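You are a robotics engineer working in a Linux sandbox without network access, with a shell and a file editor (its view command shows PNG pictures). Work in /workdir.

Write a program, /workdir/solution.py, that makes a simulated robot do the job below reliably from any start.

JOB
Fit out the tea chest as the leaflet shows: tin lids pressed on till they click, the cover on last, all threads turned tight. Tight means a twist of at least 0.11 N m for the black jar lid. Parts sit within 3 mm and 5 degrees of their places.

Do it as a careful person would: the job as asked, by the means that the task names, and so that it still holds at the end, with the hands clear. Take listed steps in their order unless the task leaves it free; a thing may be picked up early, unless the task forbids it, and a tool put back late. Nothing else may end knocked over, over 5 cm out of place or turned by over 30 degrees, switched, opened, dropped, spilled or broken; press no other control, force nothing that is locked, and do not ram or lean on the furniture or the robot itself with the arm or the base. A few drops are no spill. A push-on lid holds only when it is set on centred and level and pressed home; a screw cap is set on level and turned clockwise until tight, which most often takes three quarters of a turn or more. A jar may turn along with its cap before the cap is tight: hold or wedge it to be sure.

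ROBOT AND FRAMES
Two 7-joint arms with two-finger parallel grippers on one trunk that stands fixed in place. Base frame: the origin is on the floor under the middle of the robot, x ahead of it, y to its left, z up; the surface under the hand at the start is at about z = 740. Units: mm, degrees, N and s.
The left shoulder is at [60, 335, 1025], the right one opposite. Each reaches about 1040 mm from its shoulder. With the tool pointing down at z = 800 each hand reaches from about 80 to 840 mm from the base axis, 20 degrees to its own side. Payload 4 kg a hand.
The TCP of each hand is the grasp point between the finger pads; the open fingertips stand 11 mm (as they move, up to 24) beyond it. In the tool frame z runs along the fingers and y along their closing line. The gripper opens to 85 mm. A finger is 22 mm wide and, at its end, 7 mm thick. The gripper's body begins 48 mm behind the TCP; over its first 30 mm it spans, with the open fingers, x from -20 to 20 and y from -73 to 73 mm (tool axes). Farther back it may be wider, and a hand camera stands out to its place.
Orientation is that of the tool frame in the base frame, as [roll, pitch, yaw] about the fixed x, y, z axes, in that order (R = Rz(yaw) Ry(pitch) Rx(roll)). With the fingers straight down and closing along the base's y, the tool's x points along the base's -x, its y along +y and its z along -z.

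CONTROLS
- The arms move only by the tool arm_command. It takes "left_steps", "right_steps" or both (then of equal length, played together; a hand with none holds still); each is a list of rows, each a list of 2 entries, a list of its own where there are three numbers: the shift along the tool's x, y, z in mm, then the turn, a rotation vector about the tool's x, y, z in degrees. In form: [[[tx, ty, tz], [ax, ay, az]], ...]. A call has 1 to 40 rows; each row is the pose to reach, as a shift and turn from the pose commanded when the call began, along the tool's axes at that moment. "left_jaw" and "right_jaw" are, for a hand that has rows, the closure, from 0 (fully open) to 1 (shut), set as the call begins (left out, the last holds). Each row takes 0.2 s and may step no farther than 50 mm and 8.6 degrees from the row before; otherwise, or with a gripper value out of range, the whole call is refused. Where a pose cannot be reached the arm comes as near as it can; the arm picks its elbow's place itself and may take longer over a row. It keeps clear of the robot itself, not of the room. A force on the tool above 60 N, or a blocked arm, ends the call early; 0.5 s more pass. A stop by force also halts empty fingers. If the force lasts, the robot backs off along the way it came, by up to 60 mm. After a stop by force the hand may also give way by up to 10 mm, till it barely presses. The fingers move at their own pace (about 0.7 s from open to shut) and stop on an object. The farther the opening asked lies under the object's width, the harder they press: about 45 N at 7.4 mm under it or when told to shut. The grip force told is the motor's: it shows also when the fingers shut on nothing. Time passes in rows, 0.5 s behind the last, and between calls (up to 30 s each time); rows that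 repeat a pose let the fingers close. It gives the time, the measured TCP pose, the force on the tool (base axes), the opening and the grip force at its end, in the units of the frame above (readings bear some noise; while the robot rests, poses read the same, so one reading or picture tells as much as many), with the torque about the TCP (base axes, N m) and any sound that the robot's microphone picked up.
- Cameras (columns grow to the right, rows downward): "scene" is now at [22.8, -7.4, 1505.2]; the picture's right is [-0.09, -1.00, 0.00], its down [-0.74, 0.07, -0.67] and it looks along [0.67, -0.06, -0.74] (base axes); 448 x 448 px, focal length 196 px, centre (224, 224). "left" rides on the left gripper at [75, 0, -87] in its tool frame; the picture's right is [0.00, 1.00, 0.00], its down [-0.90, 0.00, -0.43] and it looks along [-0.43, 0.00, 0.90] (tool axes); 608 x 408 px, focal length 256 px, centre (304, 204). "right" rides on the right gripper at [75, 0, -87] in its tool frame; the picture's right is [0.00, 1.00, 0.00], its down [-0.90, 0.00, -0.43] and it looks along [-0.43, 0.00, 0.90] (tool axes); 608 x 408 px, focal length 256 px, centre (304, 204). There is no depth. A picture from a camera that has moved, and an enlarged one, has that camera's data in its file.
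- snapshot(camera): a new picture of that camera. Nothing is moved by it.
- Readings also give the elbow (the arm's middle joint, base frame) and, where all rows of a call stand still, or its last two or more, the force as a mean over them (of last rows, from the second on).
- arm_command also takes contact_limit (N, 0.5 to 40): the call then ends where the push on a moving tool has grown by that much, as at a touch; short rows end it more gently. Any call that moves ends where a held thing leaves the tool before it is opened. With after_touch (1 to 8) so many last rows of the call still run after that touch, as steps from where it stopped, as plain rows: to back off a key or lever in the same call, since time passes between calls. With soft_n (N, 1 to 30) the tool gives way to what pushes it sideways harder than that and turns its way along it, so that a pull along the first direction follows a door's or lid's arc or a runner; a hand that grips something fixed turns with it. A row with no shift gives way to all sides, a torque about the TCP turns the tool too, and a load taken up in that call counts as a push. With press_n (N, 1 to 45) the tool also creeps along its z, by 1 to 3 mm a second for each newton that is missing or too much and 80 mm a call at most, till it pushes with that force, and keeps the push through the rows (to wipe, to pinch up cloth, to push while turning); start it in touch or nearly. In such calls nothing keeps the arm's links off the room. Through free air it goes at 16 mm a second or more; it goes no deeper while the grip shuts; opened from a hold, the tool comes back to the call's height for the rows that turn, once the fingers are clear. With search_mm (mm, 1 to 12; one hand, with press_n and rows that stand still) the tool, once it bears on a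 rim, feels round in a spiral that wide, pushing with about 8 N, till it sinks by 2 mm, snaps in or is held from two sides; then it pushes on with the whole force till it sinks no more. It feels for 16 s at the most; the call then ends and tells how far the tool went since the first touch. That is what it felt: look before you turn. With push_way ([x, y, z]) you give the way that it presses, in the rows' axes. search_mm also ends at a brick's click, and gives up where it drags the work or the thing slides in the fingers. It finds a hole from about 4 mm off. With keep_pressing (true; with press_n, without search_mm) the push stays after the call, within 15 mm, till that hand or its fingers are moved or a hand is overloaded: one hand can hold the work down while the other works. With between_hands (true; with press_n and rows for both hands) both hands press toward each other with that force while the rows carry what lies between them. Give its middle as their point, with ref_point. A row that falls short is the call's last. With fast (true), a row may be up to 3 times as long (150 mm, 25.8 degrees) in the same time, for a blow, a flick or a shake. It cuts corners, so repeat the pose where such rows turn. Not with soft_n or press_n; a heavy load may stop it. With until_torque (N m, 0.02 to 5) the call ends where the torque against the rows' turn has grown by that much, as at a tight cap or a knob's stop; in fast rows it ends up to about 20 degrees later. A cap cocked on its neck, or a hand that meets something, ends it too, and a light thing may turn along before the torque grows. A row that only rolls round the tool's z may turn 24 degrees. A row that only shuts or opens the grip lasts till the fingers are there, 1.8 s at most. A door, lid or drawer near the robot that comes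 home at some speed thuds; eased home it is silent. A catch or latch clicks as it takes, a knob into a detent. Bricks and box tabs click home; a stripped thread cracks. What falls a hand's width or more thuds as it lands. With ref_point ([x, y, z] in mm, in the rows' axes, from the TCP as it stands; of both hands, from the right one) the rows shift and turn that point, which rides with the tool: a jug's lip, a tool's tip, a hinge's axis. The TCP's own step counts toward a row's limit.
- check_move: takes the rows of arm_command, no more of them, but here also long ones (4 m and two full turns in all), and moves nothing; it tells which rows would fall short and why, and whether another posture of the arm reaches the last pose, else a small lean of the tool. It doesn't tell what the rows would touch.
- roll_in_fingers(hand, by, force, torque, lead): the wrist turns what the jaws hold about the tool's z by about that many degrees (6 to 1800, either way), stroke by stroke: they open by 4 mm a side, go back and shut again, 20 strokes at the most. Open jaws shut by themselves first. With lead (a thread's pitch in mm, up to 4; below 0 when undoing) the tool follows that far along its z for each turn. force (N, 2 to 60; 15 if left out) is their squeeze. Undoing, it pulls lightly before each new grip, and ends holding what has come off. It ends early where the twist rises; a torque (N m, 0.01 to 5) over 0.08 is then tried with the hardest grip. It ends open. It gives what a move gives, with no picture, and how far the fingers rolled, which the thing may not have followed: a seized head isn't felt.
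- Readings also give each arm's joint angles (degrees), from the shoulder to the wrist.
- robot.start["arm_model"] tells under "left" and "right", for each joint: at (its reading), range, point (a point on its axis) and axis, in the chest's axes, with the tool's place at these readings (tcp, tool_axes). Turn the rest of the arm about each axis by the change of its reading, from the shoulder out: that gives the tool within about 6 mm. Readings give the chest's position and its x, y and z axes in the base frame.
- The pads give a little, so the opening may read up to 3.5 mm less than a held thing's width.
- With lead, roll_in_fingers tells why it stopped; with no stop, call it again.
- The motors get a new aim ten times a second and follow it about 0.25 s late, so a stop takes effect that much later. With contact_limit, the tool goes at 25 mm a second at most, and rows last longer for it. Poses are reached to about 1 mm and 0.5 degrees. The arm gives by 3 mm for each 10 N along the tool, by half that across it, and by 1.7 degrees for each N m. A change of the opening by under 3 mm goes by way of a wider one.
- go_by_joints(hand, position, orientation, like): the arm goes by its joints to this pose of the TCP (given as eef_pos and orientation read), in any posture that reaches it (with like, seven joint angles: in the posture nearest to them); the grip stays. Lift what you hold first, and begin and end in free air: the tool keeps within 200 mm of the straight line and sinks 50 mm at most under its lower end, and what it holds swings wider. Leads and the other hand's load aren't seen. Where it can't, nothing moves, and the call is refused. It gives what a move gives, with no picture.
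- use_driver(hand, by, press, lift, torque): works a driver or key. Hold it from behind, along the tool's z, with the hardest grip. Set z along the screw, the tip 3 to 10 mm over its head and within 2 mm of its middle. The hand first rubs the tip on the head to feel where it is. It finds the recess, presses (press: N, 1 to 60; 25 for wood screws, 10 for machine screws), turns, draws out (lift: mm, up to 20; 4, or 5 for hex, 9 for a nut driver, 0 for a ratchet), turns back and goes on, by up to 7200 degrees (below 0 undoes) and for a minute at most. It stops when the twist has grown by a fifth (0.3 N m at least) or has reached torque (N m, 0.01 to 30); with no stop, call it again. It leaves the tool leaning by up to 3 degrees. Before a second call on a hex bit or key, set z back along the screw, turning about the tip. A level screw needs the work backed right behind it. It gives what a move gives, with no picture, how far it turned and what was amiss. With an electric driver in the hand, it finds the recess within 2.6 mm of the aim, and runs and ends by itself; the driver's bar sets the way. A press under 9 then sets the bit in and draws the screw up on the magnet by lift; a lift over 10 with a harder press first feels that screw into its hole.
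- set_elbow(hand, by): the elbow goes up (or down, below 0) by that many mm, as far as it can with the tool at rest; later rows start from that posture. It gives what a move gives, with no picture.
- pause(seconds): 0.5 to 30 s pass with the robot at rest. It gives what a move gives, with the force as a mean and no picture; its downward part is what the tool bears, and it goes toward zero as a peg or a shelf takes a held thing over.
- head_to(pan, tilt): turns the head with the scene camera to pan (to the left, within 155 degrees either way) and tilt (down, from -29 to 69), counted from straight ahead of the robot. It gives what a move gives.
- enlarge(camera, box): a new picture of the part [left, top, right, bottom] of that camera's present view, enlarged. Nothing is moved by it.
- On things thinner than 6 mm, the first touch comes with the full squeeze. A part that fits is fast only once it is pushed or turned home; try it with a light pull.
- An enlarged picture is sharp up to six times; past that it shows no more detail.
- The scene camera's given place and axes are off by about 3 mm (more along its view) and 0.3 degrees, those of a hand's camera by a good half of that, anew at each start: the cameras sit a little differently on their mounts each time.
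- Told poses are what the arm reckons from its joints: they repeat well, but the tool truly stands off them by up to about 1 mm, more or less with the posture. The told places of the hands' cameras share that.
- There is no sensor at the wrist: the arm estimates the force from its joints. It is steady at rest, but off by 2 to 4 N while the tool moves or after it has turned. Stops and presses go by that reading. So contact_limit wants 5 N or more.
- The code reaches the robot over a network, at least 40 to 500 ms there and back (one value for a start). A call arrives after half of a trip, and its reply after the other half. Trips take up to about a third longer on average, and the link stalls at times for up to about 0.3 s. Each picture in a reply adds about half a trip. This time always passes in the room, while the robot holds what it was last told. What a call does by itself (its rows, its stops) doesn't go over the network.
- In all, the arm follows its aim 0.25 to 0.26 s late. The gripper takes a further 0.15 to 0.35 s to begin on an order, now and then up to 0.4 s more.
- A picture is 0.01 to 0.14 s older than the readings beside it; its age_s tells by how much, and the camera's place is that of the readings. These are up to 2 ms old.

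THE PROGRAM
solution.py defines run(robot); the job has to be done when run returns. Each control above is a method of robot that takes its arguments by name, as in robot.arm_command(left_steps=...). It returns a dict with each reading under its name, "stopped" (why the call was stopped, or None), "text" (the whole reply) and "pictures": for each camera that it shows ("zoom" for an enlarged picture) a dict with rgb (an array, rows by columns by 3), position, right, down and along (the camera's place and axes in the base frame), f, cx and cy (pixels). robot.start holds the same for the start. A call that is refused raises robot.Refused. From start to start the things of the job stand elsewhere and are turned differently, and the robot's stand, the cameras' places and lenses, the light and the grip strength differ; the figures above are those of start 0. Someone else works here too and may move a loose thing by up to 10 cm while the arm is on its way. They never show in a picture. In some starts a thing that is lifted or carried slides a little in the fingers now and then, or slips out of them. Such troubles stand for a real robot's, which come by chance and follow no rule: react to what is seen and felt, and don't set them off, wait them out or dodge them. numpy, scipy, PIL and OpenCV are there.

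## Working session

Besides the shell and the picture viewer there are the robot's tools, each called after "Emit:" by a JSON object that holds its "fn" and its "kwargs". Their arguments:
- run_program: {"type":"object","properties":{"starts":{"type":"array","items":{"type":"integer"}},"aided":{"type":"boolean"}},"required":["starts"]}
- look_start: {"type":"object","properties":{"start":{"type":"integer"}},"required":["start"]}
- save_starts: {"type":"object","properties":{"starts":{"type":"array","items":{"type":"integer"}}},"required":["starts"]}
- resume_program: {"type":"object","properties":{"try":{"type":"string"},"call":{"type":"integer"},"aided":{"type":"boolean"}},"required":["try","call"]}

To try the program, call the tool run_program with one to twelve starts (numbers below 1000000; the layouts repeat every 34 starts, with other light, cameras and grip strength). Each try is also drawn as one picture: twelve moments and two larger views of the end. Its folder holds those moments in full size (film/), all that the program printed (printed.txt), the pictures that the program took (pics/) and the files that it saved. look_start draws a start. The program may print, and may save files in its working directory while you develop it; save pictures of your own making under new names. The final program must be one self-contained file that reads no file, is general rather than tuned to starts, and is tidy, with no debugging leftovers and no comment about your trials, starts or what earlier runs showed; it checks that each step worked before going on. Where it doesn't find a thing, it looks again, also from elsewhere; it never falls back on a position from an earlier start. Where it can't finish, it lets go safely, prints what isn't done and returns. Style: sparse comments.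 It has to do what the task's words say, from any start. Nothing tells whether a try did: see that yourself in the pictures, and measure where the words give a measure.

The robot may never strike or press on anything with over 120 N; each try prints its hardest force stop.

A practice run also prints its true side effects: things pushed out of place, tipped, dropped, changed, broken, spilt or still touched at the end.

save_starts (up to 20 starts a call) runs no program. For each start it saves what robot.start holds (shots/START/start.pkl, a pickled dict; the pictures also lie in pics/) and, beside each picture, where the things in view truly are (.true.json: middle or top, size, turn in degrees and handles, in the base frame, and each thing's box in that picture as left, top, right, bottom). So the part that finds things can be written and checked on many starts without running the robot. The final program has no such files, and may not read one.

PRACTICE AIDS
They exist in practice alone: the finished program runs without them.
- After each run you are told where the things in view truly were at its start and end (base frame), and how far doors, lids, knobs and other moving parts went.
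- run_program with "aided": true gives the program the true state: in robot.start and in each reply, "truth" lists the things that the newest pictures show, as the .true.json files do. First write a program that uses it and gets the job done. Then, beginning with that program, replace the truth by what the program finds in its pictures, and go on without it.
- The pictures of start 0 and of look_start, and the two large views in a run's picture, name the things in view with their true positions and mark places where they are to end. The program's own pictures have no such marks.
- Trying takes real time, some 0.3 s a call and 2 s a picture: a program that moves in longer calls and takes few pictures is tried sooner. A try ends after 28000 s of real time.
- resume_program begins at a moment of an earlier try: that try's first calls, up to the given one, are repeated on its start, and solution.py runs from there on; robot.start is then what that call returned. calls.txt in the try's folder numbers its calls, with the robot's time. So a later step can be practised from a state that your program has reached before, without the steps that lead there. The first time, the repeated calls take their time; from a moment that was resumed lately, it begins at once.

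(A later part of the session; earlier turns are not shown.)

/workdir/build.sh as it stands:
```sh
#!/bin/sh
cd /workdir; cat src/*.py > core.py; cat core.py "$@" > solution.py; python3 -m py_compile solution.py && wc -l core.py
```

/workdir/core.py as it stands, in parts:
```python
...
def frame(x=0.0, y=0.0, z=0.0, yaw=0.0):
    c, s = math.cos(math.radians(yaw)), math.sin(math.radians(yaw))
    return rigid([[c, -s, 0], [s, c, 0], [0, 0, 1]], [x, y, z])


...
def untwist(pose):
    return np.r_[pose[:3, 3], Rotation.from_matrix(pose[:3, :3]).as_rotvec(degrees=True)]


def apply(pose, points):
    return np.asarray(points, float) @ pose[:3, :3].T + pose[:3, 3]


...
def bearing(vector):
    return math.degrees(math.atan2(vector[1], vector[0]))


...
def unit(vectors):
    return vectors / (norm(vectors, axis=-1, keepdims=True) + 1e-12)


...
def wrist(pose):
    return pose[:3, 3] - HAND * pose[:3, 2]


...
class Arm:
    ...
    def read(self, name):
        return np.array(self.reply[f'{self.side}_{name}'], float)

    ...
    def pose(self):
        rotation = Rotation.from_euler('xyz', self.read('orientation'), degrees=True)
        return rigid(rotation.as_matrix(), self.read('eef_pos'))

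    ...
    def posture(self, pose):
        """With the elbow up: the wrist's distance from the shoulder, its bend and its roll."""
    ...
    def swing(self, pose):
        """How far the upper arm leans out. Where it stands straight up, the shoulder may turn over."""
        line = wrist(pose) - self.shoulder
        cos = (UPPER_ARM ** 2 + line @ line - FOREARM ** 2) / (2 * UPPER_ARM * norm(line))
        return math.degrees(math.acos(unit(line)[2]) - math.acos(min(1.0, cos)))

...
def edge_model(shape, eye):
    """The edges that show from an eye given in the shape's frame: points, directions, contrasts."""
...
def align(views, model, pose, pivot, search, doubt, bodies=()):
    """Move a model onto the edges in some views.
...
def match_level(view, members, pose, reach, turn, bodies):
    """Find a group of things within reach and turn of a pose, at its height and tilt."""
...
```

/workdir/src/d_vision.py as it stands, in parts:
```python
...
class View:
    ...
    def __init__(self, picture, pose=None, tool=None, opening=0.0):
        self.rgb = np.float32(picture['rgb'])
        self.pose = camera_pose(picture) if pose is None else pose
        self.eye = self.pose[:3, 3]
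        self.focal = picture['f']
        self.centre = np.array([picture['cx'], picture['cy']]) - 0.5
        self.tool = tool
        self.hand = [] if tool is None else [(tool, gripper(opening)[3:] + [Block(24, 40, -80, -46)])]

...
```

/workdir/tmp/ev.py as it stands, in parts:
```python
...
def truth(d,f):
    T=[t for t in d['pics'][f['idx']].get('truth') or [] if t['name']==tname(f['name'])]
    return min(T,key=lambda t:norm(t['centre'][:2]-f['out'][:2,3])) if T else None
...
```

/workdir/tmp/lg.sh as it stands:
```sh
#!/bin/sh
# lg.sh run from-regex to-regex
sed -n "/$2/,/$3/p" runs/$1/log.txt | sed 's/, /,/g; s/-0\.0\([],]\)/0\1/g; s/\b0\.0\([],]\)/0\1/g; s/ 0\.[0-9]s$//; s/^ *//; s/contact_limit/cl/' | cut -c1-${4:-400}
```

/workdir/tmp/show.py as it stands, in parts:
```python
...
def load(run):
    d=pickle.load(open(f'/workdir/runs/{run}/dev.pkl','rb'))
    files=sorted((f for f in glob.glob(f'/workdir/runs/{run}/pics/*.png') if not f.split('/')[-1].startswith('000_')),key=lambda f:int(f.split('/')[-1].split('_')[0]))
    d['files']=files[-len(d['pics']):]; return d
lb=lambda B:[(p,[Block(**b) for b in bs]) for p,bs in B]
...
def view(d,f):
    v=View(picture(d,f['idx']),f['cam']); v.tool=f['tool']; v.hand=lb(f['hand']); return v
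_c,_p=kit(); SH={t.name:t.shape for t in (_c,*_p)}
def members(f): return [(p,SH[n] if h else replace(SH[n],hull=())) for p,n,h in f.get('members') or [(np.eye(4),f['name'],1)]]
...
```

View /workdir/tmp/m.png

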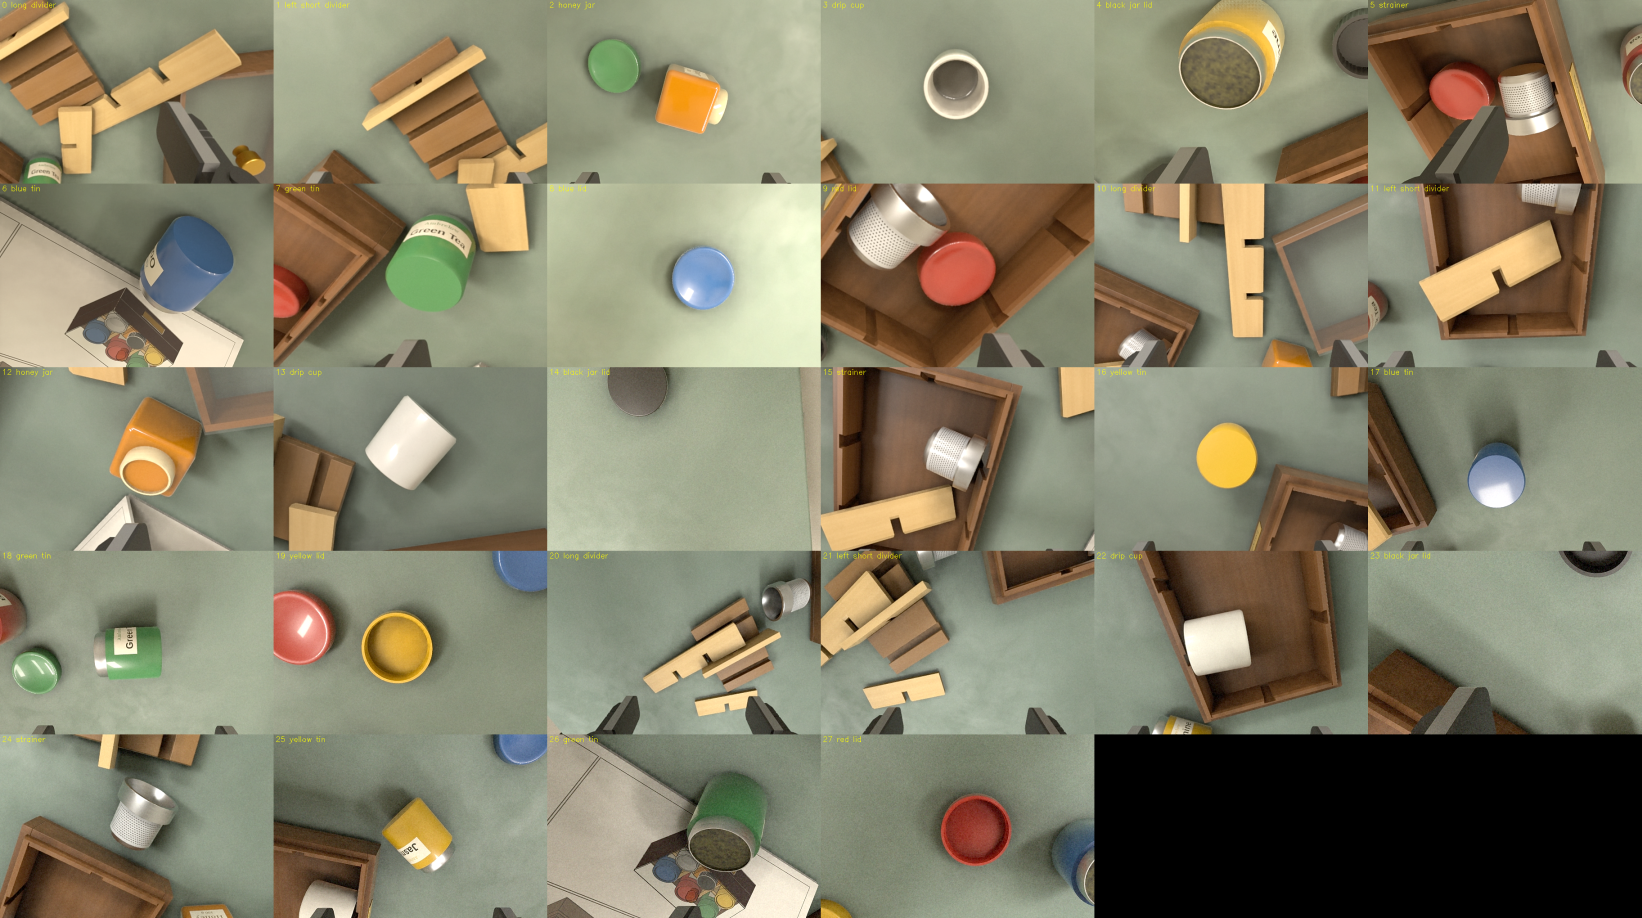

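Emit:
{"fn": "run_program", "kwargs": {"starts": [1,4,7,10,13], "aided": true}}

```text
start 1: the program ran to its end; ended at 483 s after 269 calls; force stops 0; side effects: honey lid on the floor; picture: runs/018_start1/film.png
truly, at the start (base frame, mm): tea chest middle [571.0, -76.0, 764.0], turned -94.0 degrees; long divider middle [576.0, 155.0, 767.0], turned -84.0 degrees; short divider middle [535.0, 151.0, 767.0], turned -84.0 degrees; short divider middle [493.0, 146.0, 767.0], turned -84.0 degrees; green tea tin middle [652.0, -250.0, 770.0], turned 160.0 degrees; red tea tin middle [714.0, -353.0, 770.0], turned -173.0 degrees; blue tea tin middle [460.0, -467.0, 770.0], turned -86.0 degrees; yellow tea tin middle [729.0, -137.0, 770.0], turned -174.0 degrees; honey jar middle [463.0, -231.0, 770.0], turned 82.0 degrees; drip cup middle [824.0, 270.0, 765.0], turned 135.0 degrees; strainer basket middle [624.0, 365.0, 762.0], turned -70.0 degrees; chest cover middle [797.0, 77.0, 774.0], turned 161.0 degrees; green tin lid middle [545.0, -527.0, 747.0], turned -49.0 degrees; red tin lid middle [515.0, -347.0, 747.0], turned 148.0 degrees; blue tin lid middle [698.0, -567.0, 747.0], turned 74.0 degrees; yellow tin lid middle [576.0, -671.0, 747.0], turned 51.0 degrees
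truly, at the end (base frame, mm): tea chest middle [571.0, -76.0, 764.0], turned -94.0 degrees; long divider middle [571.0, -76.0, 769.0], turned -94.0 degrees; short divider middle [574.0, -45.0, 769.0], turned -5.0 degrees; short divider middle [569.0, -107.0, 769.0], turned -5.0 degrees; green tea tin middle [652.0, -250.0, 770.0], turned 160.0 degrees; red tea tin middle [787.0, -387.0, 770.0], turned 121.0 degrees; blue tea tin middle [530.0, -416.0, 765.0], turned 137.0 degrees; yellow tea tin middle [563.0, 65.0, 765.0], turned 148.0 degrees; honey jar middle [467.0, -285.0, 765.0], turned -71.0 degrees; drip cup middle [877.0, 230.0, 765.0], turned -33.0 degrees; strainer basket middle [709.0, 437.0, 762.0], turned -90.0 degrees; chest cover middle [797.0, 77.0, 774.0], turned 161.0 degrees; green tin lid middle [381.0, -602.0, 747.0], turned 59.0 degrees; red tin lid middle [514.0, -342.0, 747.0], turned 150.0 degrees; blue tin lid middle [698.0, -567.0, 747.0], turned 74.0 degrees; yellow tin lid middle [558.0, -700.0, 747.0], turned 76.0 degrees

start 4: the program ran to its end; ended at 489 s after 242 calls; force stops 0; side effects: none; picture: runs/018_start4/film.png
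truly, at the start (base frame, mm): tea chest middle [572.0, 83.0, 764.0], turned -88.0 degrees; long divider middle [577.0, 291.0, 767.0], turned -111.0 degrees; short divider middle [538.0, 306.0, 767.0], turned -111.0 degrees; short divider middle [499.0, 321.0, 767.0], turned -111.0 degrees; green tea tin middle [514.0, -273.0, 770.0], turned 50.0 degrees; red tea tin middle [710.0, -83.0, 770.0], turned 165.0 degrees; blue tea tin middle [785.0, -250.0, 770.0], turned -112.0 degrees; yellow tea tin middle [588.0, -149.0, 770.0], turned 116.0 degrees; honey jar middle [464.0, -179.0, 770.0], turned 143.0 degrees; drip cup middle [610.0, 468.0, 765.0], turned 92.0 degrees; strainer basket middle [700.0, 329.0, 762.0], turned -63.0 degrees; chest cover middle [904.0, 188.0, 774.0], turned -23.0 degrees; green tin lid middle [645.0, -400.0, 747.0], turned 43.0 degrees; red tin lid middle [693.0, -165.0, 747.0], turned 0.0 degrees; blue tin lid middle [673.0, -241.0, 747.0], turned 154.0 degrees; yellow tin lid middle [544.0, -488.0, 747.0], turned -176.0 degrees
truly, at the end (base frame, mm): tea chest middle [572.0, 83.0, 764.0], turned -88.0 degrees; long divider middle [573.0, 83.0, 769.0], turned -88.0 degrees; short divider middle [572.0, 114.0, 769.0], turned 2.0 degrees; short divider middle [574.0, 52.0, 769.0], turned -178.0 degrees; green tea tin middle [846.0, 47.0, 765.0], turned -59.0 degrees; red tea tin middle [705.0, -81.0, 770.0], turned 169.0 degrees; blue tea tin middle [788.0, -249.0, 770.0], turned -112.0 degrees; yellow tea tin middle [596.0, -56.0, 765.0], turned -37.0 degrees; honey jar middle [743.0, 14.0, 770.0], turned 22.0 degrees; drip cup middle [597.0, 574.0, 765.0], turned 159.0 degrees; strainer basket middle [780.0, 302.0, 762.0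], turned 143.0 degrees; chest cover middle [904.0, 188.0, 774.0], turned -23.0 degrees; green tin lid middle [607.0, -433.0, 747.0], turned 40.0 degrees; red tin lid middle [573.0, -366.0, 747.0], turned 35.0 degrees; blue tin lid middle [725.0, -257.0, 747.0], turned -125.0 degrees; yellow tin lid middle [544.0, -488.0, 747.0], turned -176.0 degrees

start 7: the program ran to its end; ended at 650 s after 355 calls; force stops 0; side effects: none; picture: runs/018_start7/film.png
truly, at the start (base frame, mm): tea chest middle [652.0, -54.0, 764.0], turned 179.0 degrees; long divider middle [616.0, 301.0, 767.0], turned -76.0 degrees; short divider middle [575.0, 291.0, 767.0], turned -76.0 degrees; short divider middle [534.0, 280.0, 767.0], turned -76.0 degrees; green tea tin middle [558.0, -213.0, 770.0], turned 83.0 degrees; red tea tin middle [504.0, -349.0, 770.0], turned -162.0 degrees; blue tea tin middle [662.0, -419.0, 770.0], turned 140.0 degrees; yellow tea tin middle [690.0, -206.0, 770.0], turned -179.0 degrees; honey jar middle [630.0, -299.0, 770.0], turned 37.0 degrees; drip cup middle [487.0, 149.0, 765.0], turned 15.0 degrees; strainer basket middle [732.0, 377.0, 762.0], turned 42.0 degrees; chest cover middle [796.0, 224.0, 774.0], turned 17.0 degrees; green tin lid middle [502.0, 21.0, 747.0], turned 98.0 degrees; red tin lid middle [582.0, -403.0, 747.0], turned 89.0 degrees; blue tin lid middle [468.0, -263.0, 747.0], turned 49.0 degrees; yellow tin lid middle [472.0, -522.0, 747.0], turned 52.0 degrees
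truly, at the end (base frame, mm): tea chest middle [652.0, -54.0, 764.0], turned 178.0 degrees; long divider middle [652.0, -55.0, 769.0], turned 178.0 degrees; short divider middle [620.0, -54.0, 769.0], turned -92.0 degrees; green tea tin middle [712.0, -86.0, 780.0], turned 176.0 degrees; red tea tin middle [650.0, -86.0, 780.0], turned 180.0 degrees; blue tea tin middle [589.0, -84.0, 780.0], turned 180.0 degrees; yellow tea tin middle [713.0, -25.0, 780.0], turned 179.0 degrees; honey jar middle [652.0, -23.0, 780.0], turned 179.0 degrees; drip cup middle [590.0, -22.0, 775.0], turned -77.0 degrees; strainer basket middle [591.0, -22.0, 790.0], turned 55.0 degrees; chest cover middle [796.0, 224.0, 774.0], turned 17.0 degrees; green tin lid middle [417.0, 8.0, 747.0], turned 77.0 degrees; red tin lid middle [636.0, -20.0, 822.0], turned -165.0 degrees; blue tin lid middle [329.0, -201.0, 747.0], turned 94.0 degrees; yellow tin lid middle [583.0, -38.0, 813.0], turned 116.0 degrees; black jar lid middle [652.0, -23.0, 808.0], turned -99.0 degrees
g)
    ~~~~~~^^^^^^^^^^^^^^^^^^^^^^^^^^^^^^^^
  File "solution.py", line 564, in go
    raise Trouble(f'the {self.side} arm did not get through')
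<run_path>.Trouble: the right arm did not get through

start 10: the program ran to its end; ended at 57 s after 31 calls; force stops 0; side effects: none; picture: runs/018_start10/film.png
truly, at the start (base frame, mm): tea chest middle [626.0, 31.0, 764.0], turned -96.0 degrees; long divider middle [643.0, 288.0, 767.0], turned -112.0 degrees; short divider middle [604.0, 304.0, 767.0], turned -112.0 degrees; short divider middle [565.0, 319.0, 767.0], turned -112.0 degrees; green tea tin middle [591.0, -336.0, 770.0], turned 72.0 degrees; red tea tin middle [477.0, 127.0, 770.0], turned 123.0 degrees; blue tea tin middle [452.0, -18.0, 770.0], turned -164.0 degrees; yellow tea tin middle [552.0, -177.0, 770.0], turned 76.0 degrees; honey jar middle [749.0, -38.0, 770.0], turned -90.0 degrees; drip cup middle [743.0, 448.0, 765.0], turned 86.0 degrees; strainer basket middle [466.0, 248.0, 762.0], turned 80.0 degrees; chest cover middle [858.0, 210.0, 774.0], turned -148.0 degrees; green tin lid middle [421.0, -199.0, 747.0], turned -29.0 degrees; red tin lid middle [699.0, -435.0, 747.0], turned -10.0 degrees; blue tin lid middle [712.0, -130.0, 747.0], turned 71.0 degrees; yellow tin lid middle [549.0, -496.0, 747.0], turned -38.0 degrees
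truly, at the end (base frame, mm): tea chest middle [626.0, 31.0, 764.0], turned -96.0 degrees; long divider middle [626.0, 35.0, 788.0], turned -97.0 degrees; short divider middle [604.0, 304.0, 767.0], turned -112.0 degrees; short divider middle [565.0, 319.0, 767.0], turned -112.0 degrees; green tea tin middle [591.0, -336.0, 770.0], turned 72.0 degrees; red tea tin middle [477.0, 127.0, 770.0], turned 123.0 degrees; blue tea tin middle [452.0, -18.0, 770.0], turned -164.0 degrees; yellow tea tin middle [552.0, -177.0, 770.0], turned 76.0 degrees; honey jar middle [749.0, -38.0, 770.0], turned -90.0 degrees; drip cup middle [743.0, 448.0, 765.0], turned 86.0 degrees; strainer basket middle [466.0, 248.0, 762.0], turned 80.0 degrees; chest cover middle [858.0, 210.0, 774.0], turned -148.0 degrees; green tin lid middle [421.0, -199.0, 747.0], turned -29.0 degrees; red tin lid middle [699.0, -435.0, 747.0], turned -10.0 degrees; blue tin lid middle [712.0, -130.0, 747.0], turned 71.0 degrees; yellow tin lid middle [549.0, -496.0, 747.0], turned -38.0 degrees
te(thing, attempt)
    ~~~~~~~~~~~^^^^^^^^^^^^^^^^
  File "solution.py", line 1588, in locate
    self.track_down(thing)
    ^^^^^^^^^^^^^^^
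AttributeError: 'Job' object has no attribute 'track_down'

start 13: the program ran to its end; ended at 142 s after 84 calls; force stops 0; side effects: none; picture: runs/018_start13/film.png
truly, at the start (base frame, mm): tea chest middle [498.0, 64.0, 764.0], turned 45.0 degrees; long divider middle [622.0, 331.0, 767.0], turned -98.0 degrees; short divider middle [581.0, 337.0, 767.0], turned -98.0 degrees; short divider middle [539.0, 343.0, 767.0], turned -98.0 degrees; green tea tin middle [650.0, -131.0, 770.0], turned 14.0 degrees; red tea tin middle [572.0, -128.0, 770.0], turned 167.0 degrees; blue tea tin middle [695.0, -409.0, 770.0], turned 5.0 degrees; yellow tea tin middle [749.0, 56.0, 770.0], turned 77.0 degrees; honey jar middle [729.0, -109.0, 770.0], turned -76.0 degrees; drip cup middle [396.0, 318.0, 765.0], turned -171.0 degrees; strainer basket middle [506.0, 501.0, 762.0], turned 146.0 degrees; chest cover middle [814.0, 297.0, 774.0], turned 127.0 degrees; green tin lid middle [587.0, -452.0, 747.0], turned 0.0 degrees; red tin lid middle [676.0, -230.0, 747.0], turned 164.0 degrees; blue tin lid middle [468.0, -412.0, 747.0], turned 119.0 degrees; yellow tin lid middle [512.0, -305.0, 747.0], turned -169.0 degrees
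truly, at the end (base frame, mm): tea chest middle [498.0, 64.0, 764.0], turned 45.0 degrees; long divider middle [498.0, 64.0, 769.0], turned -135.0 degrees; short divider middle [477.0, 41.0, 790.0], turned -45.0 degrees; short divider middle [539.0, 343.0, 767.0], turned -98.0 degrees; green tea tin middle [650.0, -131.0, 770.0], turned 14.0 degrees; red tea tin middle [572.0, -128.0, 770.0], turned 167.0 degrees; blue tea tin middle [695.0, -409.0, 770.0], turned 5.0 degrees; yellow tea tin middle [749.0, 56.0, 770.0], turned 77.0 degrees; honey jar middle [729.0, -109.0, 770.0], turned -76.0 degrees; drip cup middle [396.0, 318.0, 765.0], turned -171.0 degrees; strainer basket middle [506.0, 501.0, 762.0], turned 146.0 degrees; chest cover middle [814.0, 297.0, 774.0], turned 127.0 degrees; green tin lid middle [587.0, -452.0, 747.0], turned 0.0 degrees; red tin lid middle [676.0, -230.0, 747.0], turned 164.0 degrees; blue tin lid middle [468.0, -412.0, 747.0], turned 119.0 degrees; yellow tin lid middle [512.0, -305.0, 747.0], turned -169.0 degrees
te(thing, attempt)
    ~~~~~~~~~~~^^^^^^^^^^^^^^^^
  File "solution.py", line 1588, in locate
    self.track_down(thing)
    ^^^^^^^^^^^^^^^
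AttributeError: 'Job' object has no attribute 'track_down'
```

```bash
cd /workdir; tmp/lg.sh 018_start10 'HELD' 'TROUBLE' 230 | head -16; grep -n -B14 -m1 TROUBLE runs/018_start13/log.txt | cut -c1-200; grep -B3 "leant" runs/017_start0/log.txt runs/018_start7/log.txt -h| cut -c1-220; python3 - <<'E'
import pickle
d=pickle.load(open('/workdir/runs/017_start0/dev.pkl','rb'))
for i in (117,119,120,141,142): print(i+1,d['calls'][i][2].get('right_joint angles'),d['calls'][i][2].get('right_elbow'),d['calls'][i][2].get('right_orientation'))
E
```

```text
fit6 p11 long divider HELD d [-0.38,0.03,-0.31,0,1.57,0.09] at [643.2,288.2,828.7] 68.3 share 0.88 n 167 
#21 t46.0 l  13  [626.2,30.9,871.8] F [1.0,2.0,-2.4] w 0.0 25.0 q [-22,52,19,74,58]
TROUBLE the long divider is not in the fingers
77-  #51 t92.9 l  5  [476.1, 42.5, 844.4] F [1.3, 1.8, -2.2] w 14.3 0.1 q [1, 90, 0, 50, 11]
78-  #52 t94.9 l  6 {'jaw': 0.0} [476.3, 42.5, 879.8] F [0.9, 1.3, -1.4] w 84.8 0.1 q [1, 88, 0, 55, 11]
79-  #53 t97.1 l  7 {'jaw': 1.0} [476.4, 42.2, 851.7] F [0.9, 2.1, -0.1] w 0.0 16.4 q [0, 90, 0, 51, 11]
80-  #54 t98.7 l  4  [476.5, 42.6, 838.1] F [0.1, 2.3, 0.1] w 0.0 16.7 q [0, 91, 0, 49, 11]
81-  #55 t100.4 l  14 {'contact_limit': 8} [476.3, 42.7, 836.4] F [-0.2, 0.7, 0.9] w 0.0 11.1 q [0, 91, 0, 49, 11] TOUCH
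82-PRESSED left short divider 24.1
83-  #56 t101.4 l  1  [476.6, 42.6, 838.7] F [0.2, 0.6, -0.1] w 0.0 16.6 q [0, 91, 0, 49, 11]
84-  #57 t103.5 l  15 {'contact_limit': 20} [476.6, 42.3, 836.1] F [-0.5, 0.2, 1.9] w 0.0 11.3 q [0, 91, 0, 48, 11] TOUCH
85-PRESSED left short divider 23.8
86-  #58 t104.5 l  1  [476.4, 42.7, 838.0] F [0.8, -0.4, 0.0] w 0.0 16.8 q [0, 91, 0, 49, 11]
87-  #59 t107.2 l  17 {'contact_limit': 35} [476.1, 43.0, 836.1] F [-0.6, 2.0, 2.1] w 0.0 11.8 q [0, 91, 0, 49, 10] TOUCH
88-PRESSED left short divider 23.8
89-  #60 t109.1 l  5  [476.0, 42.9, 865.6] F [-0.5, -2.3, -0.7] w 0.0 17.2 q [0, 89, 0, 53, 10]
90-  #61 t111.1 l  6 {'jaw': 0.0} [476.6, 42.9, 900.7] F [0.2, -1.7, -0.5] w 85.1 0.0 q [0, 86, 0, 59, 10]
91:TROUBLE the left short divider does not go home
  #118 t255.4 r  8  [535.5, -354.3, 851.7] F [-1.4, -0.4, -1.6] w 50.4 39.8 q [-29, 95, -157, -51, 88]
    fit34 p39 red lid HELD d [0.05, 0.0, -0.24, -0.01, -0.87, -0.0] at [535.8, -354.6, 828.7] -0.0 share 0.95 n 84  0.0s
  #120 t257.4 r  4  [535.5, -353.7, 891.7] F [-2.1, 0.1, -1.0] w 50.4 40.3 q [-31, 93, -158, -57, 89]
  #121 t261.8 r  20  [530.7, -237.3, 853.4] F [0.2, -4.2, 0.7] w 50.4 39.7 q [-74, 102, -155, -40, 76] the right upper arm leant on something, up to 100 N hardest press of base, trunk or arm so far: 100 N stops so far: 1
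TROUBLE the right arm did not get through
  #122 t263.3 r  4  [530.0, -235.4, 862.1] F [0.5, -2.2, 2.1] w 50.4 39.7 q [-77, 102, -152, -42, 72] the right upper arm leant on something, up to 15 N hardest press of base, trunk or arm so far: 100 N stops so far: 1
  #123 t266.9 r  14  [536.0, -354.0, 851.3] F [-1.9, 1.1, -0.9] w 50.4 39.2 q [-60, 95, -131, -64, 67] the right upper arm leant on something, up to 17 N hardest press of base, trunk or arm so far: 100 N stops so far: 1
--
  #137 t294.8 r  8  [436.8, -146.1, 852.5] F [1.0, 0.9, -3.6] w 49.9 39.5 q [-59, 106, -134, -56, 36] hardest press of base, trunk or arm so far: 100 N stops so far: 1
    fit39 p44 green lid HELD d [0.1, -0.01, -0.3, -0.01, -1.02, -0.0] at [436.6, -146.6, 828.7] -0.0 share 0.98 n 84  0.0s
  #139 t296.9 r  4  [436.6, -146.1, 892.2] F [-0.3, 0.3, -3.1] w 49.9 40.2 q [-62, 103, -138, -61, 39] hardest press of base, trunk or arm so far: 100 N stops so far: 1
  #140 t301.5 r  19  [426.2, -206.2, 950.5] F [3.6, -2.3, 1.9] w 49.9 39.6 q [-95, 102, -160, -62, 85] the right upper arm leant on something, up to 20 N hardest press of base, trunk or arm so far: 100 N stops so far: 1
  #141 t303.0 r  1 {'jaw': 0.0} [426.8, -207.7, 950.5] F [3.2, -0.9, 1.9] w 85.3 0.0 q [-95, 101, -161, -63, 85] the right upper arm leant on something, up to 20 N heard: thud hardest press of base, trunk or arm so far: 
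  #142 t304.6 r  4  [426.7, -205.3, 1029.5] F [2.7, -4.2, -0.6] w 85.3 0.0 q [-100, 106, -166, -56, 79] the right upper arm leant on something, up to 12 N hardest press of base, trunk or arm so far: 100 N stops so far: 1
  #143 t307.4 r  28 {'jaw': 0.0} [372.5, -210.4, 1019.9] F [2.9, -3.5, -0.4] w 85.3 0.0 q [-105, 106, -161, -67, 71] the right forearm leant on something, up to 53 N hardest press of base, trunk or arm so far: 100 N stop
118 [-21.8, 38.7, -29.5, 95.9, -157.1, -51.4, 88.4] [300.0, -432.9, 1355.1] [-179.9, 0.2, -74.9]
120 [-23.2, 35.7, -31.7, 93.1, -158.9, -57.3, 89.8] [281.0, -431.2, 1369.0] [-179.9, 0.2, -74.9]
121 [-58.5, 77.9, -74.5, 102.1, -155.2, -40.6, 76.3] [266.0, -685.2, 1119.1] [-178.5, 55.0, -96.4]
142 [-63.8, 115.0, -100.9, 106.3, -166.1, -56.9, 79.9] [218.0, -680.0, 851.9] [0.9, 74.5, 97.2]
143 [-62.7, 114.7, -105.0, 106.9, -161.5, -67.5, 71.4] [224.9, -678.0, 855.3] [3.3, 80.5, 110.0]
```

```bash
cd /workdir; python3 - <<'E'
import pickle,sys,glob
from core import *
d=pickle.load(open('/workdir/runs/018_start13/dev.pkl','rb'))
for i in (54,58): print([l for l in d['calls'][i][2]['text'].split('\n') if not l.startswith(('left_','right_','chest','head'))], d['calls'][i][2]['stopped'])
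class R: pass
rows={'left':[], 'right':[]}
for f in glob.glob('runs/01[678]*/dev.pkl'):
  d=pickle.load(open(f,'rb'))
  for n,kw,r in d['calls']:
    if n=='arm_command' and isinstance(r,dict):
        s='left' if 'left_steps' in kw else 'right'
        R.start=r; a=Arm(R,s); q=a.read('joint angles')
        if abs(q[2])<12 and q[5]>10 and q[1]>5:
            line=unit(wrist(a.pose)-a.shoulder); st,b,ro=a.posture(a.pose)
            n_=unit(np.cross([0,0,1],line)); 
            rows[s].append((q[4],math.degrees(math.asin(np.clip(a.pose[:3,2]@n_/math.sin(math.radians(b)),-1,1))),q[5],b,q[6],ro,q[1],a.swing(a.pose),q[0],bearing(line),q[3],st))
for s,r in rows.items():
    r=np.array(r); print(s,len(r),[np.polyfit(r[:,k+1],r[:,k],1).round(2) for k in range(0,12,2)])
E
tmp/lg.sh 018_start13 'PLAN left short' '#51' 150 | tail -9
```

```text
['clock: 100.4', "left joints allow a turn about the tool's z of: [210.0, -230.0]", "stopped in row 5 (left hand): the force on the tool changed by as much as was asked; the commanded pose now lies on the row's line, as far along as the tool got"] stopped in row 5 (left hand): the force on the tool changed by as much as was asked; the commanded pose now lies on the row's line, as far along as the tool got
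['clock: 107.2', "left joints allow a turn about the tool's z of: [210.0, -230.0]", "stopped in row 10 (left hand): the force on the tool changed by as much as was asked; the commanded pose now lies on the row's line, as far along as the tool got"] stopped in row 10 (left hand): the force on the tool changed by as much as was asked; the commanded pose now lies on the row's line, as far along as the tool got
left 719 [array([ 0.93, -0.24]), array([0.99, 0.55]), array([-0.97,  0.82]), array([0.98, 0.48]), array([-1.01, -0.5 ]), array([ -0.29, 242.5 ])]
right 888 [array([-1.17,  1.85]), array([0.98, 1.11]), array([ 0.95, -0.88]), array([0.99, 0.34]), array([ 1.02, -1.33]), array([ -0.26, 226.09])]
fit24 p21 left short divider HELD d [0.65,-0.02,-1.0,0.04,-0.4,-0.02] at [475.9,42.2,828.9] 134.9 share 0.93 n 164 
fit25 p22 tea chest d [0.72,0.02,-0.54,0,0,0.09] at [498.3,64.5,739.5] 44.9 share 0.71 n 786 
#46 t84.8 l  6  [476.8,42.6,842.2] F [-1.3,-1.8,0.4] w 8.1 20.5 q [1,91,0,50,11]
fit26 p23 tea chest d [0.07,0.11,0.02,0,0,-0.16] at [498.4,64.4,740.0] 44.8 share 0.72 n 596 
#48 t86.7 l  2  [476.3,42.7,836.2] F [-1.1,-1.9,-0.1] w 8.1 20.6 q [1,91,0,49,11]
#49 t89.8 l  13 {'cl': 8} [476.2,42.7,814.4] F [0.6,2.0,0.9] w 8.1 20.5 q [1,92,-1,46,11] TOUCH
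LOWERED left short divider [-0.   0.4 20.   0.3  0.   0.1]
#50 t91.2 l  1 {'jaw': 0.84} [476.2,42.7,814.4] F [0.5,1.9,0] w 14.3 0.0 q [1,92,-1,46,11]
#51 t92.9 l  5  [476.1,42.5,844.4] F [1.3,1.8,-2.2] w 14.3 0.1 q [1,90,0,50,11]
```

```bash
cd /workdir; python3 - <<'E'
import pickle
d=pickle.load(open('/workdir/runs/018_start13/dev.pkl','rb'))
for i in range(45,85):
    r=d['calls'][i][2] if i<len(d['calls']) else {}
    T=[(t['centre'],t['tilt'],t['foot_top_z']) for t in r.get('truth') or [] if 'short' in t['name'] and t['centre'][1]<100]
    if T: print(i+1,d['calls'][i][0],T)
E
sed -n '91,112p' runs/018_start13/log.txt | cut -c1-150; python3 tmp/show.py 018_start13 24 27 28
```

```text
46 arm_command [([477.0, 42.0, 817.0], 1, [797.0, 836.0])]
47 snapshot [([478.0, 42.0, 817.0], 1, [798.0, 836.0])]
48 arm_command [([477.0, 42.0, 811.0], 1, [792.0, 830.0])]
49 arm_command [([477.0, 41.0, 790.0], 17, [754.0, 826.0])]
50 arm_command [([477.0, 41.0, 790.0], 17, [754.0, 826.0])]
51 arm_command [([477.0, 41.0, 790.0], 17, [754.0, 826.0])]
52 arm_command [([477.0, 41.0, 790.0], 17, [754.0, 826.0])]
53 arm_command [([477.0, 41.0, 790.0], 17, [754.0, 826.0])]
54 arm_command [([477.0, 41.0, 790.0], 17, [754.0, 826.0])]
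55 arm_command [([477.0, 41.0, 790.0], 17, [754.0, 826.0])]
56 arm_command [([477.0, 41.0, 790.0], 17, [754.0, 826.0])]
57 arm_command [([477.0, 41.0, 790.0], 17, [754.0, 826.0])]
58 arm_command [([477.0, 41.0, 790.0], 17, [754.0, 826.0])]
59 arm_command [([477.0, 41.0, 790.0], 17, [754.0, 826.0])]
60 arm_command [([477.0, 41.0, 790.0], 17, [754.0, 826.0])]
61 arm_command [([477.0, 41.0, 790.0], 17, [754.0, 826.0])]
62 arm_command [([477.0, 41.0, 790.0], 17, [754.0, 826.0])]
63 arm_command [([477.0, 41.0, 790.0], 17, [754.0, 826.0])]
64 arm_command [([477.0, 41.0, 790.0], 17, [754.0, 826.0])]
65 snapshot [([477.0, 41.0, 790.0], 17, [754.0, 826.0])]
66 enlarge [([477.0, 41.0, 790.0], 17, [754.0, 826.0])]
67 enlarge [([477.0, 41.0, 790.0], 17, [754.0, 826.0])]
68 enlarge [([477.0, 41.0, 790.0], 17, [754.0, 826.0])]
69 enlarge [([477.0, 41.0, 790.0], 17, [754.0, 826.0])]
70 enlarge [([477.0, 41.0, 790.0], 17, [754.0, 826.0])]
71 enlarge [([477.0, 41.0, 790.0], 17, [754.0, 826.0])]
72 arm_command [([477.0, 41.0, 790.0], 17, [754.0, 826.0])]
73 enlarge [([477.0, 41.0, 790.0], 17, [754.0, 826.0])]
74 enlarge [([477.0, 41.0, 790.0], 17, [754.0, 826.0])]
75 arm_command [([477.0, 41.0, 790.0], 17, [754.0, 826.0])]
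76 arm_command [([477.0, 41.0, 790.0], 17, [754.0, 826.0])]
77 arm_command [([477.0, 41.0, 790.0], 17, [754.0, 826.0])]
78 snapshot [([477.0, 41.0, 790.0], 17, [754.0, 826.0])]
79 enlarge [([477.0, 41.0, 790.0], 17, [754.0, 826.0])]
80 enlarge [([477.0, 41.0, 790.0], 17, [754.0, 826.0])]
81 enlarge [([477.0, 41.0, 790.0], 17, [754.0, 826.0])]
82 enlarge [([477.0, 41.0, 790.0], 17, [754.0, 826.0])]
83 enlarge [([477.0, 41.0, 790.0], 17, [754.0, 826.0])]
84 enlarge [([477.0, 41.0, 790.0], 17, [754.0, 826.0])]
TROUBLE the left short divider does not go home
  #62 t112.1 l  1 {'jaw': 0.0} [476.7, 42.9, 900.7] F [0.1, -1.7, -0.4] w 85.1 0.2 q [0, 86, 0, 59, 10]
  #63 t113.1 l  1  [476.7, 42.9, 900.6] F [0.1, -1.8, -0.5] w 85.1 0.0 q [0, 86, 0, 59, 10]
CHECKPOINT left short divider 1 call 63
  #64 t117.7 l  19 {'jaw': 0.0} [480.1, 529.6, 1080.4] F [-0.4, 0.0, -0.1] w 85.1 0.2 q [24, 74, -8, 85, 19]
FOUND [540. 346.] 82 0.85
FOUND [395. 321.] 0 0.89
FOUND [750.  58.] 0 0.77
FOUND [ 700. -413.] 0 0.89
FOUND [ 574. -129.] 0 0.74
FOUND [ 514. -308.] 0 0.9
FOUND [ 469. -416.] 0 0.93
FOUND [ 679. -232.] 0 0.86
FOUND [ 591. -456.] 0 0.93
FOUND [815. 299.] 128 0.73
FOUND [ 396. -163.] 0 0.92
FOUND [504. 504.] 0 0.83
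FOUND [ 732. -110.] 16 0.6
FOUND [ 653. -132.] 0 0.63
  #72 t130.1 r  22 {'jaw': 0.0} [459.6, 105.4, 884.5] F [1.5, -2.8, -0.9] w 85.1 0.0 q [-38, 66, 30, 71, 38]
    fit27 p31 tea chest d [0.27, -0.52, 0.18, -0.0, 0.0, -0.08] at [499.0, 64.2, 740.2] 44.7 share 0.79 n 814  0.3s
    fit28 p32 left short divider d [0.74, 1.21, 0.09, -0.0, -0.0, 1.46] at [475.3, 41.8, 750.1] 136.2 share 0.16 n 90 BAD 0.0s
```

View /workdir/tmp/m.png

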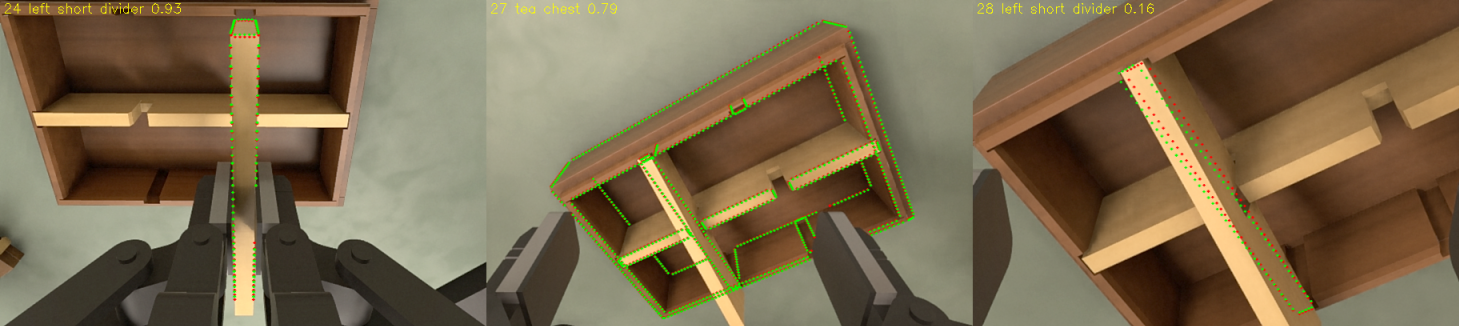

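```bash
cd /workdir; tmp/lg.sh 018_start13 'PLAN left short' '#46' 150 | grep -E "fit|SLID|#4[0-9]"; cd tmp; cat > h4.py <<'E'
from show import *
import collections
np.set_printoptions(suppress=True,linewidth=200)
R=collections.defaultdict(list)
def fit(v,sh,pose,b):
    pivot=v.tool@frame(z=16)
    m=align([v],lambda e:edge_model(sh,e),pose,pivot,np.array([6,0,6,0,6,0]),np.array([3,.3,2,.2,4,.5]),b)
    return untwist(inv(pivot)@m.pose@inv(pose)@pivot)[[0,2,4]],m.share
for run in sys.argv[1:]:
    d=load(run.split('/')[-1]); F=d['fits']
    for i,f in enumerate(F[:-2]):
        if f.get('members') and F[i+1]['doubt'][4] and F[i+1]['name']==f['name'] and F[i+2]['doubt'][4] and F[i+2]['name']==f['name']:
            p=f['out'].copy(); ax=f['cam'][:3,2]; p=frame(*ax*(f['pose']-p)[2,3]/ax[2])@p
            held=inv(f['tool'])@p; sh=SH[f['name']]
            r=[fit(view(d,g),sh,g['tool']@held,lb(g['bodies'])) for g in F[i:i+3]]
            R[' '.join(f['name'].split()[-2:]) if 'div' in f['name'] or 'black' in f['name'] else f['name'].split()[-1]].append(np.r_[r[0][0],r[1][0],r[2][0],r[1][0]-r[0][0],r[2][0]-r[0][0]])
print('pick | lifted | carried | lifted-pick | carried-pick')
for k,r in R.items():
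    r=np.array(r); m=np.median(r,0); print(k,len(r)); print('  med',m.round(1)); print('  p80',np.percentile(abs(r-m),80,0).round(1))
E
python3 h4.py ../runs/016_* ../runs/018_*
```

```text
fit20 p17 left short divider d [-2.28,0.41,-0.36,0,0,-0.24] at [580.4,336.7,747.6] 82.1 share 1.00 n 204 
fit21 p18 left short divider d [0.11,0.38,1.28,0,0,-0.02] at [580.0,336.7,749.3] 82.1 share 1.00 n 174 
fit22 p19 left short divider d [-0.36,0.25,1.93,0,0,0.08] at [579.8,337.0,749.9] 82.2 share 0.94 n 164 
#41 t77.5 l  8  [579.5,337.5,872.9] F [0.5,-1.9,-0.6] w 8.1 20.6 q [-12,85,9,56,91]
fit23 p20 left short divider HELD d [0.68,0,-1.08,0.04,-0.41,-0.01] at [579.4,336.6,829.1] 82.2 share 0.98 n 164 
#43 t81.7 l  14  [475.3,43.0,872.4] F [-1.2,-1.6,-1.4] w 8.1 20.3 q [1,89,0,54,11]
fit24 p21 left short divider HELD d [0.65,-0.02,-1.0,0.04,-0.4,-0.02] at [475.9,42.2,828.9] 134.9 share 0.93 n 164 
fit25 p22 tea chest d [0.72,0.02,-0.54,0,0,0.09] at [498.3,64.5,739.5] 44.9 share 0.71 n 786 
#46 t84.8 l  6  [476.8,42.6,842.2] F [-1.3,-1.8,0.4] w 8.1 20.5 q [1,91,0,50,11]
pick | lifted | carried | lifted-pick | carried-pick
long divider 13
  med [-0.4 -0.5  2.1 -0.2 -0.1  1.1 -0.3  0.   1.3  0.1  0.4 -0.8  0.1  0.2 -0.6]
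  p80 [0.5 0.6 1.9 0.4 0.4 0.9 0.4 0.9 1.2 0.1 0.3 0.8 0.1 0.3 0.8]
short divider 25
  med [ 0.9 -1.7 -0.4  0.8 -1.3 -0.5  0.9 -1.3 -0.5 -0.1  0.5 -0.3 -0.   0.2 -0.1]
  p80 [0.3 0.5 0.4 0.3 0.5 0.3 0.3 0.6 0.3 0.2 0.3 0.3 0.2 0.5 0.5]
jar 10
  med [-0.2  0.4 -0.  -0.2  0.4  0.  -0.4  0.6 -0.1  0.1 -0.1  0.1 -0.1  0.1 -0.1]
  p80 [0.3 0.5 0.2 0.4 0.7 0.8 0.5 0.6 0.7 0.2 0.1 0.4 0.2 0.1 0.3]
cup 11
  med [-0.3  0.4  0.2 -0.4  0.9  0.2 -0.4  0.7  0.2 -0.   0.1 -0.  -0.   0.   0. ]
  p80 [0.4 0.6 0.3 0.5 0.6 0.4 0.4 0.8 0.4 0.1 0.2 0.4 0.3 0.3 0.4]
jar lid 10
  med [-0.4  0.7  0.2 -0.2  0.2  0.3 -0.2  0.5  0.1  0.1 -0.1  0.   0.  -0.  -0.3]
  p80 [0.4 0.7 0.6 0.6 1.  1.8 0.5 0.7 0.4 1.2 1.4 1.2 0.7 0.9 0.7]
strainer 10
  med [-0.4  0.8 -0.  -0.3  0.3  0.4 -0.3  0.6  0.1  0.1 -0.2  0.2  0.  -0.1 -0. ]
  p80 [0.4 0.6 0.4 0.5 0.9 0.4 0.4 0.7 0.5 0.4 0.5 0.4 0.2 0.3 0.4]
tin 40
  med [-0.2  0.4 -0.  -0.1  0.4 -0.1 -0.1  0.3  0.   0.  -0.  -0.   0.1 -0.   0. ]
  p80 [0.3 0.7 0.2 0.3 0.8 0.3 0.4 0.7 0.2 0.  0.1 0.1 0.1 0.1 0.2]
lid 36
  med [-0.2  0.4 -0.4 -0.3  0.5 -0.6 -0.2  0.6 -0.5 -0.1  0.2 -0.2 -0.1  0.1 -0.2]
  p80 [0.2 0.5 0.3 0.2 0.5 0.3 0.2 0.5 0.4 0.1 0.1 0.2 0.1 0.2 0.4]
cover 9
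  med [ 0.2 -0.5  0.1  0.1 -0.4  0.2  0.2 -0.6  0.2 -0.2  0.1  0.2 -0.2  0.   0.1]
  p80 [0.6 0.4 0.5 0.2 0.5 0.2 0.4 0.4 0.4 0.3 0.1 0.3 0.7 0.2 0.7]
```

```bash
cd /workdir/tmp; cat > h5.py <<'E'
from ev import *
R=collections.defaultdict(list)
for run in sys.argv[1:]:
    d=load(run.split('/')[-1]); F=d['fits']
    for i,f in enumerate(F[:-2]):
        if f.get('members') and F[i+1]['doubt'][4] and F[i+1]['name']==f['name'] and ('div' in f['name'] or 'honey' in f['name'] or 'cup' in f['name']):
            sh=SH[f['name']]; row=[]
            for g in F[i-2:i+1]:
                p=g['pose'].copy(); p[2,3]=740+sh.foot
                m=match_level(view(d,g),members(g),p,g['search'][0],g['search'][5],lb(g['bodies']))
                row.append(m.pose)
            held=inv(f['tool'])@row[2]; e=[]
            for g in F[i:i+3]:
                t=truth(d,g)
                if t and g['name']==f['name']: e.append(apply(inv(g['tool']),t['centre'])-apply(held,[0,0,sh.height/2]))
            if e: R[f['name'][-13:]].append(np.r_[np.mean(e,0),[(inv(f['tool'])@r-held)[0,3] for r in row[:2]]])
for k,r in R.items():
    r=np.array(r); m=np.median(r,0); print(k,len(r),'med',m.round(2),'p80',np.percentile(abs(r-m),80,0).round(2))
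E
python3 h5.py ../runs/015_* ../runs/016_* ../runs/018_*; python3 show.py 018_start13 20 21 22
```

```text
long divider 24 med [-0.25  0.16  0.02  0.09  0.  ] p80 [0.53 0.56 0.36 0.52 0.1 ]
short divider 46 med [0.1  0.14 0.07 0.76 0.05] p80 [0.79 0.5  0.33 0.75 0.35]
honey jar 28 med [-0.62  0.04  0.26 -0.05  0.  ] p80 [0.76 0.5  0.32 0.25 0.11]
drip cup 22 med [-0.26 -0.02 -0.04  0.   -0.03] p80 [0.52 0.58 0.18 0.28 0.18]
```

View /workdir/tmp/m.png

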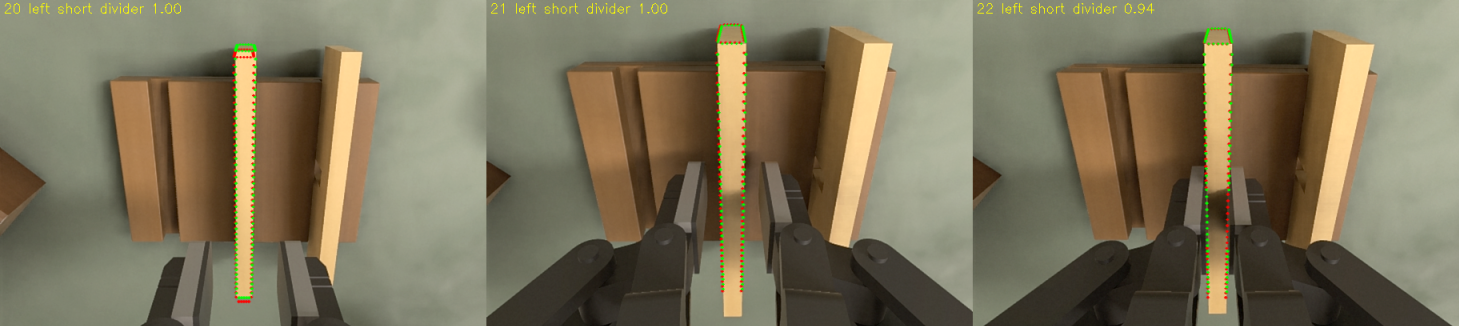

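```bash
cd /workdir/tmp; sed -i 's/gripper(opening)\[3:\] + \[Block(24, 40, -80, -46)\]/gripper(opening)[3:] + [Block(20, 40, -80, -54)]/' ../src/d_vision.py; (cd ..; ./build.sh dev.py); sed -i "s/v.hand=lb(f\['hand'\]); return v/v.hand=[(p,bs[:-1]+[Block(20,40,-80,-54)]) for p,bs in lb(f['hand'])]; return v/" show.py; python3 h5.py ../runs/015_* ../runs/016_* ../runs/018_* | grep div; python3 h4.py ../runs/016_* ../runs/018_* | head -7;  python3 show.py 018_start13 21 22 5
```

```text
1638 core.py
long divider 24 med [-0.25  0.17  0.02  0.1   0.01] p80 [0.54 0.65 0.36 0.52 0.11]
short divider 46 med [-0.26  0.12  0.05  0.02  0.07] p80 [0.59 0.48 0.32 0.37 0.18]
pick | lifted | carried | lifted-pick | carried-pick
long divider 13
  med [-0.1  0.1 -0.1 -0.1  0.1  0.2 -0.1  0.2  0.1 -0.   0.   0.   0.   0.  -0. ]
  p80 [0.3 0.7 0.3 0.3 0.5 0.3 0.1 0.9 0.2 0.  0.  0.2 0.  0.1 0.3]
short divider 25
  med [ 1.1 -1.1  0.9  0.9 -0.5  0.5  0.9 -0.7  0.6 -0.2  0.5 -0.4 -0.1  0.3 -0.3]
  p80 [0.4 0.4 0.5 0.3 0.8 0.4 0.3 0.7 0.3 0.2 0.4 0.3 0.2 0.4 0.3]
```

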